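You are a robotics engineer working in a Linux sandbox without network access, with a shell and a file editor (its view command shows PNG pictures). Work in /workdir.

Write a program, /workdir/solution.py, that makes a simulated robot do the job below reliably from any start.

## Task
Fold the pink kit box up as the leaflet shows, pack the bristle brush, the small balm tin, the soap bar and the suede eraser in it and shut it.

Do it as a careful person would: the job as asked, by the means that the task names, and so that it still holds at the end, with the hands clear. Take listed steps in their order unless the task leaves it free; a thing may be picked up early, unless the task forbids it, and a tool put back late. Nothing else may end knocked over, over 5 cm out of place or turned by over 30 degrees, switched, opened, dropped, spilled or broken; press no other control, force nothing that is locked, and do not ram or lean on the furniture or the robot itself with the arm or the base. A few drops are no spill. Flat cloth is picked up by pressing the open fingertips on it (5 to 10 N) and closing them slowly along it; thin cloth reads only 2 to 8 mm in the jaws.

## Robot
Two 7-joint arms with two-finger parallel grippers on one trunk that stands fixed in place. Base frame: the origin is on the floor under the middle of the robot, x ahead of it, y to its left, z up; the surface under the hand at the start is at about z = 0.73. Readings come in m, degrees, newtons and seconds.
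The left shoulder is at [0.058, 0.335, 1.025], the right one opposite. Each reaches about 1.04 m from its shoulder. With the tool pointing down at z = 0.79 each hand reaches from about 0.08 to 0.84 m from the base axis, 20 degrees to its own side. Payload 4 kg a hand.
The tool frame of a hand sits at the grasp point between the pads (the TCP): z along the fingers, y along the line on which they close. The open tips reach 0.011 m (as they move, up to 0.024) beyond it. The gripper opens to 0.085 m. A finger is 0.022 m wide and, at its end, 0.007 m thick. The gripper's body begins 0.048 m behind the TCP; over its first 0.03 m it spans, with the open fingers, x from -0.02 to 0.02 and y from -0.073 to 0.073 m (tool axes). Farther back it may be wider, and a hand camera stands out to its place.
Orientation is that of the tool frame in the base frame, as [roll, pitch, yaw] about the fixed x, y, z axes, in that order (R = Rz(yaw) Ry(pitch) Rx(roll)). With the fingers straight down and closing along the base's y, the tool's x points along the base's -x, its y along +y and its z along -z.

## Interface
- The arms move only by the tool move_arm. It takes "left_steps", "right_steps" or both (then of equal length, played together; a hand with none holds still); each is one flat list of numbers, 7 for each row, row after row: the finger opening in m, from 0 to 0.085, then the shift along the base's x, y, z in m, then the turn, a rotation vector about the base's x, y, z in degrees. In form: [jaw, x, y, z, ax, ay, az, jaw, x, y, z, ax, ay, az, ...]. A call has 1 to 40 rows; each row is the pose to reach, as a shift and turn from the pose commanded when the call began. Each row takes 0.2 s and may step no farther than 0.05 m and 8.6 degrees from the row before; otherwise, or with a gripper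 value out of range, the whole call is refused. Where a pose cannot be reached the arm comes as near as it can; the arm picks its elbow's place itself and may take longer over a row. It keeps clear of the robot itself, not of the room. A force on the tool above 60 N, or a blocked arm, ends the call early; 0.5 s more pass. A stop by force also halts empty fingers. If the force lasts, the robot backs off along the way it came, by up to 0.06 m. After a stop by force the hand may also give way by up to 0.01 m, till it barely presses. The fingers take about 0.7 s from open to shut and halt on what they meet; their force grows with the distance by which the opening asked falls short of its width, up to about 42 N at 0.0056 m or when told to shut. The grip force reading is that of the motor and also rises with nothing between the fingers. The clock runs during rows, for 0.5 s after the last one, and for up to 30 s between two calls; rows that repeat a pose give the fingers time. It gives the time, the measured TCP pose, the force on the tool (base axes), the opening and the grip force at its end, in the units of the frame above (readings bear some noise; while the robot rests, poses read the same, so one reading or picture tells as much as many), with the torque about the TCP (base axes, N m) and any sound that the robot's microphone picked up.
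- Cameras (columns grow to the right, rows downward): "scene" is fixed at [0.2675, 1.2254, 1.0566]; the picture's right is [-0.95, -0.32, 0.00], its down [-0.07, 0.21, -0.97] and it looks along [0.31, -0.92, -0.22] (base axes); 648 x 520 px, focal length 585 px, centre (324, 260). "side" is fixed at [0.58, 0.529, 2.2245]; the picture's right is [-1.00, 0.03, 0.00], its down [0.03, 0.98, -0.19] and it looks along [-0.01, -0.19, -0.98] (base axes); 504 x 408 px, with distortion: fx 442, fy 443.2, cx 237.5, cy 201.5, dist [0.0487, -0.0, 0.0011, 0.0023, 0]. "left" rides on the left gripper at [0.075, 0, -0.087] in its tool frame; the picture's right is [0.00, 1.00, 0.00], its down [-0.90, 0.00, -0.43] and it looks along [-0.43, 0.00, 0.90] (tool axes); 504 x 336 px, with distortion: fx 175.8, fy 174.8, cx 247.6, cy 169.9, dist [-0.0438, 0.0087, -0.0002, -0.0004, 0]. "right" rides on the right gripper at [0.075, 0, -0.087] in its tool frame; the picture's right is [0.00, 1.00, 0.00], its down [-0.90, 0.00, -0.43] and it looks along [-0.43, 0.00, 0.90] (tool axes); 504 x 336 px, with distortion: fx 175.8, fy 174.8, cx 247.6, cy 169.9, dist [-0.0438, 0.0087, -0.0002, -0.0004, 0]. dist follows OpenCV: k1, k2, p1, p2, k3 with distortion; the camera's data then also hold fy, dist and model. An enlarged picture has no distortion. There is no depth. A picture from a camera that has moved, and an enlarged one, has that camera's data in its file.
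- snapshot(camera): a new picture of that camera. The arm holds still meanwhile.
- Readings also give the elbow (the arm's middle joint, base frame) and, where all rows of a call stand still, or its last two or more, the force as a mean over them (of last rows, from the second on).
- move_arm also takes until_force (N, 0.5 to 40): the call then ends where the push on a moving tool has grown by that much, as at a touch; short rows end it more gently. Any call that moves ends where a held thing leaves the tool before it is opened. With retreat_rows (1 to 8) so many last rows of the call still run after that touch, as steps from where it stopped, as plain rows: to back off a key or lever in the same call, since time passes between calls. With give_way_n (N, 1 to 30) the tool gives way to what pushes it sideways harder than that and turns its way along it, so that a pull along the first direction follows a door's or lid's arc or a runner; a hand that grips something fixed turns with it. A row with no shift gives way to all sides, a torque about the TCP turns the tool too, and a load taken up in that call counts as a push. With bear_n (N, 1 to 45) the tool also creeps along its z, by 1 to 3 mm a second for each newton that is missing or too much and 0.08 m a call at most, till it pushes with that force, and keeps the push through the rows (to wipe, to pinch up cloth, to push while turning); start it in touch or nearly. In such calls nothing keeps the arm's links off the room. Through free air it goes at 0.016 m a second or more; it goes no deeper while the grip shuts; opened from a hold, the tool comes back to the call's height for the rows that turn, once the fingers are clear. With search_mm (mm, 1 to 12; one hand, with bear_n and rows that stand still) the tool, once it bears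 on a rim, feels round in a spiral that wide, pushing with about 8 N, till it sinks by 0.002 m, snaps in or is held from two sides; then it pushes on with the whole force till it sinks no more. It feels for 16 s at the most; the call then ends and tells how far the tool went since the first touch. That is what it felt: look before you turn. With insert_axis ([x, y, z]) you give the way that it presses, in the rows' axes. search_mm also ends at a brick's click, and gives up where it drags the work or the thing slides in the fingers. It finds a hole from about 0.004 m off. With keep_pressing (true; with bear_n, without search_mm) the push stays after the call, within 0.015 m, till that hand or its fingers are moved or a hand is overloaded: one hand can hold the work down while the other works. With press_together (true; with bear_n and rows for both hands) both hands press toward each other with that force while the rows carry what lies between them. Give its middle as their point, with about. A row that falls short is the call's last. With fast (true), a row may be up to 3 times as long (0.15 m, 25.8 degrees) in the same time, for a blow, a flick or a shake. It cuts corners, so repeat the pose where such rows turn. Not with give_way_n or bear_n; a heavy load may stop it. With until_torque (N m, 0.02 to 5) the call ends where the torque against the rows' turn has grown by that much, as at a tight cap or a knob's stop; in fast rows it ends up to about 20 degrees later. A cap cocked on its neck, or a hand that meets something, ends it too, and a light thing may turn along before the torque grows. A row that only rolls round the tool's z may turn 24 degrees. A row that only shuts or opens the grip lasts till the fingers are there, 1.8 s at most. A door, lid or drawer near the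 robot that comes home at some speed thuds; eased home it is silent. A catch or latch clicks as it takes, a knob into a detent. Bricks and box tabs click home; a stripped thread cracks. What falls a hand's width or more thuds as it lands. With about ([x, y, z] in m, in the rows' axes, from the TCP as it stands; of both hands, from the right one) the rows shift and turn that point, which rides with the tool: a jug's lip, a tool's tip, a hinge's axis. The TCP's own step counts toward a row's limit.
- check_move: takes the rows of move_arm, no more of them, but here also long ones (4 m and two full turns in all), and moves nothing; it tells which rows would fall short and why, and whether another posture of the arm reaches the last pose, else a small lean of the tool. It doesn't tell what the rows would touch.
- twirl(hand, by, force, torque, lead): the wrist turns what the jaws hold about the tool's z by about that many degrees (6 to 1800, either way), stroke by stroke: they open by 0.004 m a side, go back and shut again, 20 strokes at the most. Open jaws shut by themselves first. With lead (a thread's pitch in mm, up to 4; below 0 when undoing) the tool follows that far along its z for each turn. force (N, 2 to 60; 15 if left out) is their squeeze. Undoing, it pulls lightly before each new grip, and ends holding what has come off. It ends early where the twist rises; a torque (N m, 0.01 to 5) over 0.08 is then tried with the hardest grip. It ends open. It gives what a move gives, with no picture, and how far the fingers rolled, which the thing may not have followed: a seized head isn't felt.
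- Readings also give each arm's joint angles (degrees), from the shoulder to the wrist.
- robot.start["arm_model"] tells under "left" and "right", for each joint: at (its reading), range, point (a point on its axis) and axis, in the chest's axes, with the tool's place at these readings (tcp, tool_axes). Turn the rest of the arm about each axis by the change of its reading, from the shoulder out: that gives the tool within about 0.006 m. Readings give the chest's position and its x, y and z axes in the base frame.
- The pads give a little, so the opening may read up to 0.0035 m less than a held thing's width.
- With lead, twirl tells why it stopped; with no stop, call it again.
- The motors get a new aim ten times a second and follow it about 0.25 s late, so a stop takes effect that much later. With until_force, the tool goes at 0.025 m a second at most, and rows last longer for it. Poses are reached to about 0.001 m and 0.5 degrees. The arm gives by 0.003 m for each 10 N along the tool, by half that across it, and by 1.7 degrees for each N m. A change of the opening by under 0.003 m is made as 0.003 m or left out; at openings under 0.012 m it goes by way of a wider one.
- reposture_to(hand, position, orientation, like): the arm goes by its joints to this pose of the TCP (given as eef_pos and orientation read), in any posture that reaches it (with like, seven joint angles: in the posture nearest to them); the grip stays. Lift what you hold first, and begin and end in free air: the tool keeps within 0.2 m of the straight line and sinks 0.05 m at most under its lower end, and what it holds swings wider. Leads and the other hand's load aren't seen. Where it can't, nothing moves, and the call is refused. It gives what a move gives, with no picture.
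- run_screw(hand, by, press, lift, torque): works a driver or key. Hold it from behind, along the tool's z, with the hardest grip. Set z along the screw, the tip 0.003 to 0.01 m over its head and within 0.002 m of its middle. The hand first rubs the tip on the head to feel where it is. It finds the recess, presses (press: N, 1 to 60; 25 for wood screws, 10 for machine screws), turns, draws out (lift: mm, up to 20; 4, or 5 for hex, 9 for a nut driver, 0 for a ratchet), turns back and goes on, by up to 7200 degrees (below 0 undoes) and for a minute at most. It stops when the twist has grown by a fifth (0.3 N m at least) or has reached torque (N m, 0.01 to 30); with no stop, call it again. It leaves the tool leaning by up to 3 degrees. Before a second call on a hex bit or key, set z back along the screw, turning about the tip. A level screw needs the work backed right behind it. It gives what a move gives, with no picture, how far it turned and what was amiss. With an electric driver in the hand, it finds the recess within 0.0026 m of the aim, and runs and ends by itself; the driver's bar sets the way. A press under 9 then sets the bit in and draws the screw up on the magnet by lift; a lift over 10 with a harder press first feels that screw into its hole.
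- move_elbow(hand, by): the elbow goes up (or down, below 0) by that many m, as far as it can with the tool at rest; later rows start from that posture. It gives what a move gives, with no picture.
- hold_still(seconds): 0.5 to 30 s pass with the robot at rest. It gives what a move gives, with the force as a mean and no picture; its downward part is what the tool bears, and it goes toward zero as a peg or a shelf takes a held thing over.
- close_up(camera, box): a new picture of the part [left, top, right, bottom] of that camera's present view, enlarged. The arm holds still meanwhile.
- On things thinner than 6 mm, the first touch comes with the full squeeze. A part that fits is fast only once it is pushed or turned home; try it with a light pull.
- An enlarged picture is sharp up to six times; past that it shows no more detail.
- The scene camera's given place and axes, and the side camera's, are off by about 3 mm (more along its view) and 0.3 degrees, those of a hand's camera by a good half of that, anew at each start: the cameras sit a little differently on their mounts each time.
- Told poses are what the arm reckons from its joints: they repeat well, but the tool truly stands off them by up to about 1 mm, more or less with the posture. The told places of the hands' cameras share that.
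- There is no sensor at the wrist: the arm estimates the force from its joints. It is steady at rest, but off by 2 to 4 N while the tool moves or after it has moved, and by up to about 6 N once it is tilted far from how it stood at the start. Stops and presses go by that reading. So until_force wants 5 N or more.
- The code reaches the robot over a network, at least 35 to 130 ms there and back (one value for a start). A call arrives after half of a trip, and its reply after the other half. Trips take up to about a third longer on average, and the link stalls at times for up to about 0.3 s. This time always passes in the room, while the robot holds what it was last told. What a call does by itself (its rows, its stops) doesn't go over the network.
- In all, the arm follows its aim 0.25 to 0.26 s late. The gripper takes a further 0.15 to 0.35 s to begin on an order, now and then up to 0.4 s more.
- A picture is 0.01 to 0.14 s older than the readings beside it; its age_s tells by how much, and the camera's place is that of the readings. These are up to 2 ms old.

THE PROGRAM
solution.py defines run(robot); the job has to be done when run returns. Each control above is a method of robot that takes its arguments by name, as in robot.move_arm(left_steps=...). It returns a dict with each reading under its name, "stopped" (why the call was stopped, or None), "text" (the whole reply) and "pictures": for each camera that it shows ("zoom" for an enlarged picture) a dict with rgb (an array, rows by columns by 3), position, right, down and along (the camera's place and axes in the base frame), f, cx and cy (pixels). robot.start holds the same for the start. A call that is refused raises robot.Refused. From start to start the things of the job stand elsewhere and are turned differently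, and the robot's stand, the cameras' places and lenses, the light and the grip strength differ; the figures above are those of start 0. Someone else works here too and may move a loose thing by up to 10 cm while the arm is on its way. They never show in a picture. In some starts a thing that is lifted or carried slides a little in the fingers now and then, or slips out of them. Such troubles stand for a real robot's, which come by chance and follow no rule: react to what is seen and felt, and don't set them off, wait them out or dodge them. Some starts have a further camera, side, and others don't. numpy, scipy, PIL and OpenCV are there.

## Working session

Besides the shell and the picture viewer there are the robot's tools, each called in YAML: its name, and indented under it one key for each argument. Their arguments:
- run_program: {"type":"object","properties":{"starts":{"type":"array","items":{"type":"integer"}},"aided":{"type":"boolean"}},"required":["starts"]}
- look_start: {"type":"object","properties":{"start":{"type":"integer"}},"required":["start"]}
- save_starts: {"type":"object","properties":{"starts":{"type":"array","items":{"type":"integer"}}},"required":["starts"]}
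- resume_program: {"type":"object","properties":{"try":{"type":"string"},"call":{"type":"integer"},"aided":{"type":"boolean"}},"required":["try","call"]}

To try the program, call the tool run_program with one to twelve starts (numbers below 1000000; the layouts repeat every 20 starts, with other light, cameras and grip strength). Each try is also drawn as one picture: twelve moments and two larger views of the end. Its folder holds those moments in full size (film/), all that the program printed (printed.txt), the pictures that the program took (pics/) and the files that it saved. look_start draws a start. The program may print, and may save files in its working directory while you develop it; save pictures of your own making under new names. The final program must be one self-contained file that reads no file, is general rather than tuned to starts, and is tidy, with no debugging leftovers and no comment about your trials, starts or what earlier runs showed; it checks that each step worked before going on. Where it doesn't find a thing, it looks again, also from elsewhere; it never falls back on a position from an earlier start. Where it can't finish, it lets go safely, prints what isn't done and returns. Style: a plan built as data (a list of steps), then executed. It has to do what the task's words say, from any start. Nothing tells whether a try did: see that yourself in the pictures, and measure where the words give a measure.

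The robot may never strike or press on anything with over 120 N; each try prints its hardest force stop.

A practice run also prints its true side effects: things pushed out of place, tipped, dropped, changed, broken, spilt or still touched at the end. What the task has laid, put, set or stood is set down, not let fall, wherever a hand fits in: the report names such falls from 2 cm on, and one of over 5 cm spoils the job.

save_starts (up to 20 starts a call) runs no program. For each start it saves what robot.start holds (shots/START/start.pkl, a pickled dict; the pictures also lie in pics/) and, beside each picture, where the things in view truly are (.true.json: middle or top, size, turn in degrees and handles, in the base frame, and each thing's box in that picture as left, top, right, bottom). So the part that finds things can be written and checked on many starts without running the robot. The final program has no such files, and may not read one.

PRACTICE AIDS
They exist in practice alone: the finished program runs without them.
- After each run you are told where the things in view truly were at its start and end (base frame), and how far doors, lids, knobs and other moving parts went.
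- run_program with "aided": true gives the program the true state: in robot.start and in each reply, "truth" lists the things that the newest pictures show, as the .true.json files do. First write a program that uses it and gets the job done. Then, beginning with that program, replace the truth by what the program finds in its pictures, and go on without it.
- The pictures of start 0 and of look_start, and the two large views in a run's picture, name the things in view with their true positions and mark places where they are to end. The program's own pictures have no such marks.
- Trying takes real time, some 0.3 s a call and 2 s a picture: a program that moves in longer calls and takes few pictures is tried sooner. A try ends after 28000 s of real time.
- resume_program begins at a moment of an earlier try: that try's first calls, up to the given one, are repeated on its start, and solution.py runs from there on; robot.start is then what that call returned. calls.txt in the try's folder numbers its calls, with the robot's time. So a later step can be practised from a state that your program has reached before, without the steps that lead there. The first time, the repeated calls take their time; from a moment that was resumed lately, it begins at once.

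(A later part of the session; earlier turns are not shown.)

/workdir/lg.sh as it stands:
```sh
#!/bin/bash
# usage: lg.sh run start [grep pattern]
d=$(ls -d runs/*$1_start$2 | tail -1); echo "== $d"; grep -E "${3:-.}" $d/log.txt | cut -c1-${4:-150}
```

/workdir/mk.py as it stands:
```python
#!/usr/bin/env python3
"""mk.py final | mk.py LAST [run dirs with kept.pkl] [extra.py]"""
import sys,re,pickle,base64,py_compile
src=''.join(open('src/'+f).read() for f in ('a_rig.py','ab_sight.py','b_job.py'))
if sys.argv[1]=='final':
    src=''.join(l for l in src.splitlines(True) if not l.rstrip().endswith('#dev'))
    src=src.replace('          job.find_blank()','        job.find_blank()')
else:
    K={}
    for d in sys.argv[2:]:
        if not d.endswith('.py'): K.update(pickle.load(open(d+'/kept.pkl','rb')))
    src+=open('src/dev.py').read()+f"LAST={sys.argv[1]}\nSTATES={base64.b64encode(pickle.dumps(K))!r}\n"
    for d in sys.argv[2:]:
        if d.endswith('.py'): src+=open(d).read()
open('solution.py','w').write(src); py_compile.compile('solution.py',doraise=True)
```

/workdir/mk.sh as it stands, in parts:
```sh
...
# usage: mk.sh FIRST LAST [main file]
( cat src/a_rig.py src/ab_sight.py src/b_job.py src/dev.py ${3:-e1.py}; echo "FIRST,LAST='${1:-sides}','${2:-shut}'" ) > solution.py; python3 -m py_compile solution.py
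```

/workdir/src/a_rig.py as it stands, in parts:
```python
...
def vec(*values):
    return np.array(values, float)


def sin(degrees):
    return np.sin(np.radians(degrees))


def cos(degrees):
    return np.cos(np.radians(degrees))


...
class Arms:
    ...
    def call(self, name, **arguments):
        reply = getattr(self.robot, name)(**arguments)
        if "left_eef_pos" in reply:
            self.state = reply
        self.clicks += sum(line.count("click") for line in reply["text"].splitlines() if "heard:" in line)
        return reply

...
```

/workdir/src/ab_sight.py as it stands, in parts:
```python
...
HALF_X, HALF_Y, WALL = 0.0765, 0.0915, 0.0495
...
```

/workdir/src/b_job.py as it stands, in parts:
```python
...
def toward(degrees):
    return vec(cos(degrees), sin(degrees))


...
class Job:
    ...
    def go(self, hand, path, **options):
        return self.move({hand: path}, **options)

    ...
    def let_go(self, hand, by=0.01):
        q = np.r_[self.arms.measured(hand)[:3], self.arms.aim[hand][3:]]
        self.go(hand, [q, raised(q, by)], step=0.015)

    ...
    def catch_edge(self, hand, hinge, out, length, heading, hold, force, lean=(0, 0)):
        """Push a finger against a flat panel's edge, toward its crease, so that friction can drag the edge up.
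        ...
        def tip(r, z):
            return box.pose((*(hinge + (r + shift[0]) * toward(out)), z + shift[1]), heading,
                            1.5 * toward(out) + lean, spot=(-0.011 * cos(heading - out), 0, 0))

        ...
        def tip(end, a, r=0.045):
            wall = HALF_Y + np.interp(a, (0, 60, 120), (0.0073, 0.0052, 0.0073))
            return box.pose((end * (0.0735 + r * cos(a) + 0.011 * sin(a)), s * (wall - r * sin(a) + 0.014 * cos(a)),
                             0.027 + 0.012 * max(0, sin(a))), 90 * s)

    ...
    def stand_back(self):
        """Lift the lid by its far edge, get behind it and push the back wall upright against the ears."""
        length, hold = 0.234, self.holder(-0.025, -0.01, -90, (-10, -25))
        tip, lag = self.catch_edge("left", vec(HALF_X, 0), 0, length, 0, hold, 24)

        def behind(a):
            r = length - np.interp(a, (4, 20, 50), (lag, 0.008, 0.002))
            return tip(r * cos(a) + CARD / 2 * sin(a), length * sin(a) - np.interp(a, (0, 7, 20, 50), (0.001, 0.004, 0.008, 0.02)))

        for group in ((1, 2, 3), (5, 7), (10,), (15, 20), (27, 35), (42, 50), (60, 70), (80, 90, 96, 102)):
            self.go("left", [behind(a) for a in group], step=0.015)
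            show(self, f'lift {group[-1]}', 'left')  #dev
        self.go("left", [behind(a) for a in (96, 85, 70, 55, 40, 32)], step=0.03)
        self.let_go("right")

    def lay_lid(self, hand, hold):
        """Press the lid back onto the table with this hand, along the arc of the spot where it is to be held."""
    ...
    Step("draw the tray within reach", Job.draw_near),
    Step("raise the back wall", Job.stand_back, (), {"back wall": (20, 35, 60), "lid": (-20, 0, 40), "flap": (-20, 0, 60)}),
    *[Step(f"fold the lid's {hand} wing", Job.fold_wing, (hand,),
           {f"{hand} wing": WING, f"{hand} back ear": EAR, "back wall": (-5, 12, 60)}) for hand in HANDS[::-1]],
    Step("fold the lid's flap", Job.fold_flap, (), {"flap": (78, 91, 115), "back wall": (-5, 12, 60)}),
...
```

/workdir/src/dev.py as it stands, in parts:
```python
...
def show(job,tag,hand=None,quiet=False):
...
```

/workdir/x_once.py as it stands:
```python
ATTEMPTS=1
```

View /workdir/v/m.png

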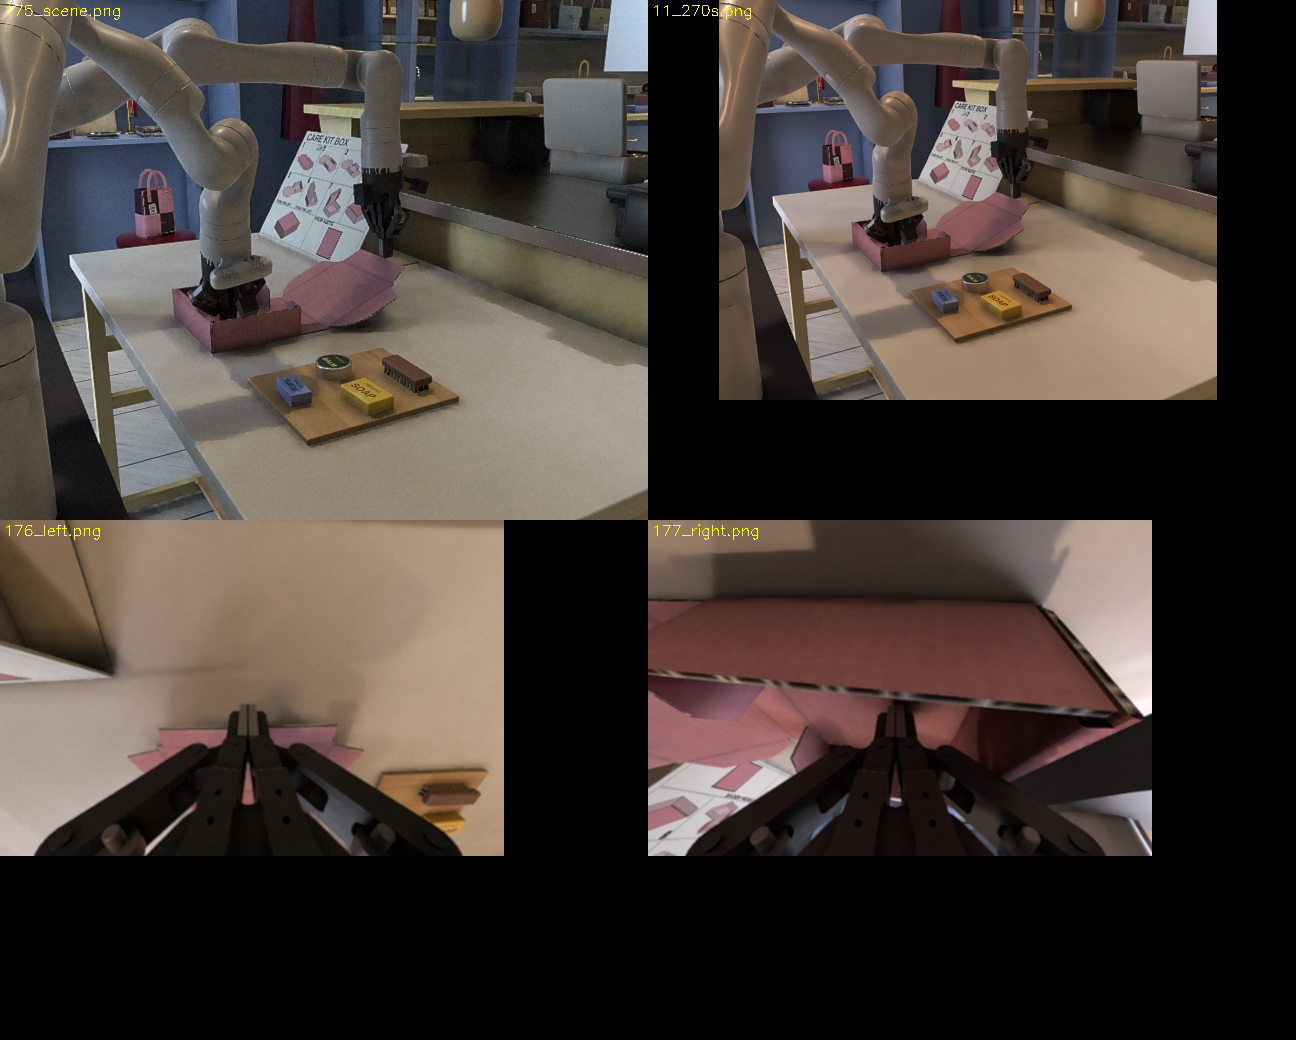

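```bash
cd /workdir && python3 - <<'E'
s=open('src/b_job.py').read()
old=s[s.index('        tip, lag = self.catch_edge("left", vec(HALF_X'):s.index('        self.go("left", [behind(a) for a in (96, 85')]
new='''        tip, lag = self.catch_edge("left", vec(HALF_X, 0), 0, length, 0, hold, 16)

        def behind(a):
            r = length - np.interp(a, (4, 15, 55, 80), (lag, 0.005, 0.005, 0.022))
            return tip(r * cos(a), r * sin(a) - 0.002)

        for group in ((1, 2, 4, 7, 10), (15, 20, 25), (30, 35, 40), (45, 50, 55), (60, 65), (70, 75), (80, 90), (96, 102, 107)):
            self.go("left", [behind(a) for a in group], step=0.015)
            self.arms.call("snapshot", camera="scene")  #dev
            show(self, f'lift {group[-1]}', 'left')  #dev
'''
s=s.replace(old,new)
open('src/b_job.py','w').write(s)
E
./mk.py 11 runs/065_start104 runs/065_start106 x_once.py
```

```text
(no output)
```

resume_program:
  try: "065_start106"
  call: 128
  aided: true

```text
start 106: the program ran to its end; ended at 292 s after 33 calls; force stops 0; side effects: none; picture: runs/068_start106/film.png
truly, at the start (base frame, m): pink kit box middle [0.485, 0.055, 0.731], turned -90.0 degrees; bristle brush middle [0.555, -0.26, 0.749], turned -90.0 degrees; pink kit box inside top [0.487, 0.055, 0.733], turned -90.0 degrees; small balm tin middle [0.48, -0.195, 0.748], turned -90.0 degrees; soap bar middle [0.475, -0.288, 0.748], turned -86.0 degrees; suede eraser middle [0.402, -0.23, 0.747], turned -95.0 degrees; pink kit box front wall middle [0.384, 0.055, 0.731], turned to -0.0 degrees (shut 90.0, open 0.0); pink kit box left side middle [0.485, 0.171, 0.731], turned to 0.0 degrees (shut 90.0, open 0.0); pink kit box wall top middle [0.356,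 0.055, 0.731], turned to -0.0 degrees (shut 90.0, open 0.0); pink kit box left front ear middle [0.383, 0.171, 0.731], turned to -0.0 degrees (shut 90.0, open 0.0); pink kit box inner wall middle [0.329, 0.055, 0.731], turned to 0.0 degrees (shut 90.0, open 0.0); pink kit box back wall middle [0.587, 0.055, 0.731], turned to -0.0 degrees (shut 90.0, open 0.0); pink kit box right side middle [0.485, -0.061, 0.731], turned to 0.0 degrees (shut 90.0, open 0.0); pink kit box left back ear middle [0.586, 0.171, 0.731], turned to 0.0 degrees (shut 90.0, open 0.0); goods board middle [0.48, -0.24, 0.734], turned -90.0 degrees; pink kit box right front ear middle [0.383, -0.061, 0.731], turned to -0.0 degrees (shut 90.0, open 0.0)
truly, at the end (base frame, m): pink kit box middle [0.438, 0.058, 0.732], turned -89.0 degrees; bristle brush middle [0.555, -0.26, 0.749], turned -90.0 degrees; pink kit box inside top [0.439, 0.058, 0.733], turned -89.0 degrees; small balm tin middle [0.48, -0.195, 0.748], turned -90.0 degrees; soap bar middle [0.475, -0.288, 0.748], turned -86.0 degrees; suede eraser middle [0.402, -0.23, 0.747], turned -95.0 degrees; pink kit box right back ear middle [0.513, -0.005, 0.756], turned to 87.3 degrees (shut 90.0, open 0.0); pink kit box left back ear middle [0.512, 0.124, 0.756], turned to 84.9 degrees (shut 90.0, open 0.0); pink kit box right side middle [0.439, -0.034, 0.756], turned to 89.1 degrees (shut 90.0, open 0.0); pink kit box left side middle [0.436, 0.15, 0.756], turned to 89.1 degrees (shut 90.0, open 0.0); pink kit box wall top middle [0.364, 0.057, 0.781], turned to 83.7 degrees (shut 90.0, open 0.0); pink kit box back wall middle [0.539, 0.06, 0.732], turned to -0.0 degrees (shut 90.0, open 0.0); pink kit box inner wall middle [0.368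, 0.057, 0.757], turned to 95.4 degrees (shut 90.0, open 0.0); pink kit box front wall middle [0.361, 0.057, 0.756], turned to 89.4 degrees (shut 90.0, open 0.0); pink kit box right lid wing middle [0.639, -0.045, 0.735], turned to 0.0 degrees (shut 90.0, open 0.0); pink kit box left lid wing middle [0.636, 0.167, 0.735], turned to 0.0 degrees (shut 90.0, open 0.0)
truly, parts that move: pink kit box front wall turns from 90 (shut) to 0 (open) degrees: -0 at the start, -0 to 89.4 on the way, 89.4 at the end; pink kit box left side turns from 90 (shut) to 0 (open) degrees: 0 at the start, 0 to 89.1 on the way, 89.1 at the end; pink kit box wall top turns from 90 (shut) to 0 (open) degrees: -0 at the start, -0 to 83.8 on the way, 83.7 at the end; pink kit box left front ear turns from 90 (shut) to 0 (open) degrees: -0 at the start, -0 to -0 on the way, -0 at the end; pink kit box inner wall turns from 90 (shut) to 0 (open) degrees: 0 at the start, 0 to 95.4 on the way, 95.4 at the end; pink kit box back wall turns from 90 (shut) to 0 (open) degrees: -0 at the start, -0.2 to 8.9 on the way, -0 at the end; pink kit box right side turns from 90 (shut) to 0 (open) degrees: 0 at the start, 0 to 89.1 on the way, 89.1 at the end; pink kit box left back ear turns from 90 (shut) to 0 (open) degrees: 0 at the start, 0 to 84.9 on the way, 84.9 at the end
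raise the back wall: the back wall stands at -1 degrees
Stopped: the back wall stands at -1 degrees. Not done: raise the back wall; fold the lid's right wing; fold the lid's left wing; fold the lid's flap; raise the back wall; pack the brush, the tin, the soap and the eraser; lower the lid with its wings inside; shut the lid with its flap tucked in.
```

```bash
cd /workdir && ./lg.sh 068 106 . 195 | sed -E 's/(sL|sR|beL|beR|fw|in|top)\??=[0-9]+ //g'
```

```text
== runs/068_start106
[3] == flat  t=252 [438.6  58.3   0.4] m0.98  err [0.  0.7 0.1]
[10] edge lag=7.9 shift=-2.5,0.7: flap=2 box 438,58,1 |l z3 e8,4,4 F14,2,1 |r z4 e-0,3,14 F-5,1,28
[12] lift 10: bw=3 lid=9 flap=3 box 438,58,1 |l z42 e5,4,4 F13,3,2
[14] lift 25: bw=9 lid=20 flap=4 box 438,58,1 |l z98 e2,3,3 F4,4,0
[16] lift 40: lid=3 box 438,58,1 |l z147 e-1,-0,2 F2,1,-0
[18] lift 55: lid=3 box 438,58,1 |l z186 e-1,-0,-0 F1,0,1
[20] lift 65: lid=3 box 438,58,1 |l z200 e-2,-0,0 F1,0,1
[22] lift 75: lid=3 box 438,58,1 |l z207 e-1,-0,0 F1,1,0
[24] lift 90: lid=3 box 438,58,1 |l z211 e-1,-0,0 F0,1,1
[26] lift 107: lid=3 box 438,58,1 |l z202 e-1,-0,1 F1,1,1
[31] == stand_back  t=286 [437.3  58.8   0.9] m0.98 bw=-1/-0 lid=5/3 flap=0/1 err [-0.3  0.6 -0. ]
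   PRINT raise the back wall: the back wall stands at -1 degrees
   PRINT Stopped: the back wall stands at -1 degrees. Not done: raise the back wall; fold the lid's right wing; fold the lid's left wing; fold the lid's flap; raise the back wall; pack the brush,
```

```bash
cd /workdir && python3 - <<'E'
s=open('src/b_job.py').read()
old=s[s.index('        tip, lag = self.catch_edge("left", vec(HALF_X'):s.index('        self.let_go("right")\n\n    def lay_lid')]
new='''        tip, lag = self.catch_edge("left", vec(HALF_X, 0), 0, length, 0, hold, 20)

        def behind(wall, lid, squeeze, under):
            x, z = WALL * toward(wall) + (length - WALL) * toward(wall + lid)
            x -= squeeze * lag + 0.001 * under * min(0, 1 / np.tan(np.radians(wall + lid)))
            return tip(x, z - under / 1000)

        for group in ([(0, 3, 1, 2), (0, 8, 1, 3), (0, 15, 1, 4), (0, 25, 0.8, 5)], [(0, 33, 0.6, 7), (0, 40, 0.5, 12)],
                      [(3, 42, 0.3, 25)], [(12, 42, 0, 35)], [(25, 40, 0, 45)], [(45, 35, 0, 50)], [(70, 25, 0, 50)],
                      [(90, 18, 0, 50)], [(90, 28, 0, 50)], [(90, 36, 0, 50)]):
            self.go("left", [behind(*q) for q in group], step=0.015)
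            self.arms.call("snapshot", camera="scene")  #dev
            show(self, f'lift {group[-1]}', 'left')  #dev
        self.go("left", [behind(*q) for q in ((90, 18, 0, 50), (70, 15, 0, 45), (45, 15, 0, 35), (30, 12, -1, 25))], step=0.03)
'''
s=s.replace(old,new)
s=s.replace('{"back wall": (20, 35, 60), "lid": (-20, 0, 40), "flap": (-20, 0, 60)}','{"back wall": (20, 35, 60), "lid": (-20, 10, 40)}')
s=s.replace('"back wall": (-5, 12, 60)}','"back wall": (-5, 12, 60), "lid": (-20, 0, 40)}')
open('src/b_job.py','w').write(s)
E
./mk.py 11 runs/065_start104 runs/065_start106 x_once.py
```

```text
(no output)
```

resume_program:
  try: "065_start106"
  call: 128
  aided: true

```text
start 106: the program ran to its end; ended at 295 s after 38 calls; force stops 0; side effects: none; picture: runs/069_start106/film.png
truly, at the start (base frame, m): pink kit box middle [0.485, 0.055, 0.731], turned -90.0 degrees; bristle brush middle [0.555, -0.26, 0.749], turned -90.0 degrees; pink kit box inside top [0.487, 0.055, 0.733], turned -90.0 degrees; small balm tin middle [0.48, -0.195, 0.748], turned -90.0 degrees; soap bar middle [0.475, -0.288, 0.748], turned -86.0 degrees; suede eraser middle [0.402, -0.23, 0.747], turned -95.0 degrees; pink kit box front wall middle [0.384, 0.055, 0.731], turned to -0.0 degrees (shut 90.0, open 0.0); pink kit box left side middle [0.485, 0.171, 0.731], turned to 0.0 degrees (shut 90.0, open 0.0); pink kit box wall top middle [0.356, 0.055, 0.731], turned to -0.0 degrees (shut 90.0, open 0.0); pink kit box left front ear middle [0.383, 0.171, 0.731], turned to -0.0 degrees (shut 90.0, open 0.0); pink kit box inner wall middle [0.329, 0.055, 0.731], turned to 0.0 degrees (shut 90.0, open 0.0); pink kit box back wall middle [0.587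, 0.055, 0.731], turned to -0.0 degrees (shut 90.0, open 0.0); pink kit box right side middle [0.485, -0.061, 0.731], turned to 0.0 degrees (shut 90.0, open 0.0); pink kit box left back ear middle [0.586, 0.171, 0.731], turned to 0.0 degrees (shut 90.0, open 0.0); goods board middle [0.48, -0.24, 0.734], turned -90.0 degrees; pink kit box right front ear middle [0.383, -0.061, 0.731], turned to -0.0 degrees (shut 90.0, open 0.0)
truly, at the end (base frame, m): pink kit box middle [0.437, 0.059, 0.732], turned -89.0 degrees; bristle brush middle [0.555, -0.26, 0.749], turned -90.0 degrees; pink kit box inside top [0.438, 0.059, 0.733], turned -89.0 degrees; small balm tin middle [0.48, -0.195, 0.748], turned -90.0 degrees; soap bar middle [0.475, -0.288, 0.748], turned -86.0 degrees; suede eraser middle [0.402, -0.23, 0.747], turned -95.0 degrees; pink kit box right back ear middle [0.512, -0.004, 0.756], turned to 87.3 degrees (shut 90.0, open 0.0); pink kit box left back ear middle [0.511, 0.124, 0.756], turned to 84.9 degrees (shut 90.0, open 0.0); pink kit box right side middle [0.438, -0.033, 0.756], turned to 89.1 degrees (shut 90.0, open 0.0); pink kit box left side middle [0.435, 0.151, 0.756], turned to 89.1 degrees (shut 90.0, open 0.0); pink kit box wall top middle [0.363, 0.057, 0.781], turned to 83.5 degrees (shut 90.0, open 0.0); pink kit box back wall middle [0.538, 0.06, 0.731], turned to -0.0 degrees (shut 90.0, open 0.0); pink kit box inner wall middle [0.367, 0.058, 0.757], turned to 95.6 degrees (shut 90.0, open 0.0); pink kit box front wall middle [0.36, 0.057, 0.756], turned to 89.4 degrees (shut 90.0, open 0.0); pink kit box left lid wing middle [0.635, 0.168, 0.732], turned to 0.0 degrees (shut 90.0, open 0.0); pink kit box right lid wing middle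 [0.639, -0.044, 0.732], turned to 0.0 degrees (shut 90.0, open 0.0)
truly, parts that move: pink kit box front wall turns from 90 (shut) to 0 (open) degrees: -0 at the start, -0 to 89.5 on the way, 89.4 at the end; pink kit box left side turns from 90 (shut) to 0 (open) degrees: 0 at the start, 0 to 89.1 on the way, 89.1 at the end; pink kit box wall top turns from 90 (shut) to 0 (open) degrees: -0 at the start, -0 to 85.1 on the way, 83.5 at the end; pink kit box left front ear turns from 90 (shut) to 0 (open) degrees: -0 at the start, -0 to -0 on the way, -0 at the end; pink kit box inner wall turns from 90 (shut) to 0 (open) degrees: 0 at the start, 0 to 95.6 on the way, 95.6 at the end; pink kit box back wall turns from 90 (shut) to 0 (open) degrees: -0 at the start, -0.1 to -0 on the way, -0 at the end; pink kit box right side turns from 90 (shut) to 0 (open) degrees: 0 at the start, 0 to 89.1 on the way, 89.1 at the end; pink kit box left back ear turns from 90 (shut) to 0 (open) degrees: 0 at the start, 0 to 84.9 on the way, 84.9 at the end
raise the back wall: the back wall stands at -4 degrees
Stopped: the back wall stands at -4 degrees. Not done: raise the back wall; fold the lid's right wing; fold the lid's left wing; fold the lid's flap; raise the back wall; pack the brush, the tin, the soap and the eraser; lower the lid with its wings inside; shut the lid with its flap tucked in.
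```

```bash
cd /workdir && ./lg.sh 069 106 . 195 | sed -E 's/(sL|sR|beL|beR|fw|in|top)\??=[0-9]+ //g'
```

```text
== runs/069_start106
[3] == flat  t=252 [438.6  58.3   0.4] m0.98  err [0.  0.7 0.1]
[11] edge lag=11.3 shift=-4.3,0.6: flap=8 box 436,58,1 |l z7 e11,4,7 F19,2,3 |r z4 e-2,3,16 F-8,-1,33
[13] lift (0, 25, 0.8, 5): flap=10 box 436,59,1 |l z74 e-1,1,1 F-0,1,0
[15] lift (0, 40, 0.5, 12): flap=10 box 436,59,1 |l z108 e-1,-0,1 F0,1,1
[17] lift (3, 42, 0.3, 25): flap=10 box 436,59,1 |l z108 e-1,-0,-0 F1,0,0
[19] lift (12, 42, 0, 35): flap=10 box 436,59,1 |l z126 e-2,-0,1 F1,0,-0
[21] lift (25, 40, 0, 45): flap=10 box 436,59,1 |l z144 e-1,0,1 F2,0,1
[23] lift (45, 35, 0, 50): flap?=10 box 436,59,1 |l z168 e-2,0,1 F1,-0,0
[25] lift (70, 25, 0, 50): flap?=10 box 436,59,1 |l z181 e-1,-0,0 F2,0,0
[27] lift (90, 18, 0, 50): flap?=10 box 436,59,1 |l z176 e-1,0,0 F1,0,2
[29] lift (90, 28, 0, 50): flap?=10 box 436,59,1 |l z163 e-1,-0,0 F2,0,-2
[31] lift (90, 36, 0, 50): flap?=10 box 436,59,1 |l z150 e-1,0,1 F1,1,0
[36] == stand_back  t=289 [436.4  59.3   1. ] m0.98 bw=-4/-0 lid=7/0 err [-0.2  0.7  0. ]
   PRINT raise the back wall: the back wall stands at -4 degrees
   PRINT Stopped: the back wall stands at -4 degrees. Not done: raise the back wall; fold the lid's right wing; fold the lid's left wing; fold the lid's flap; raise the back wall; pack the brush,
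```

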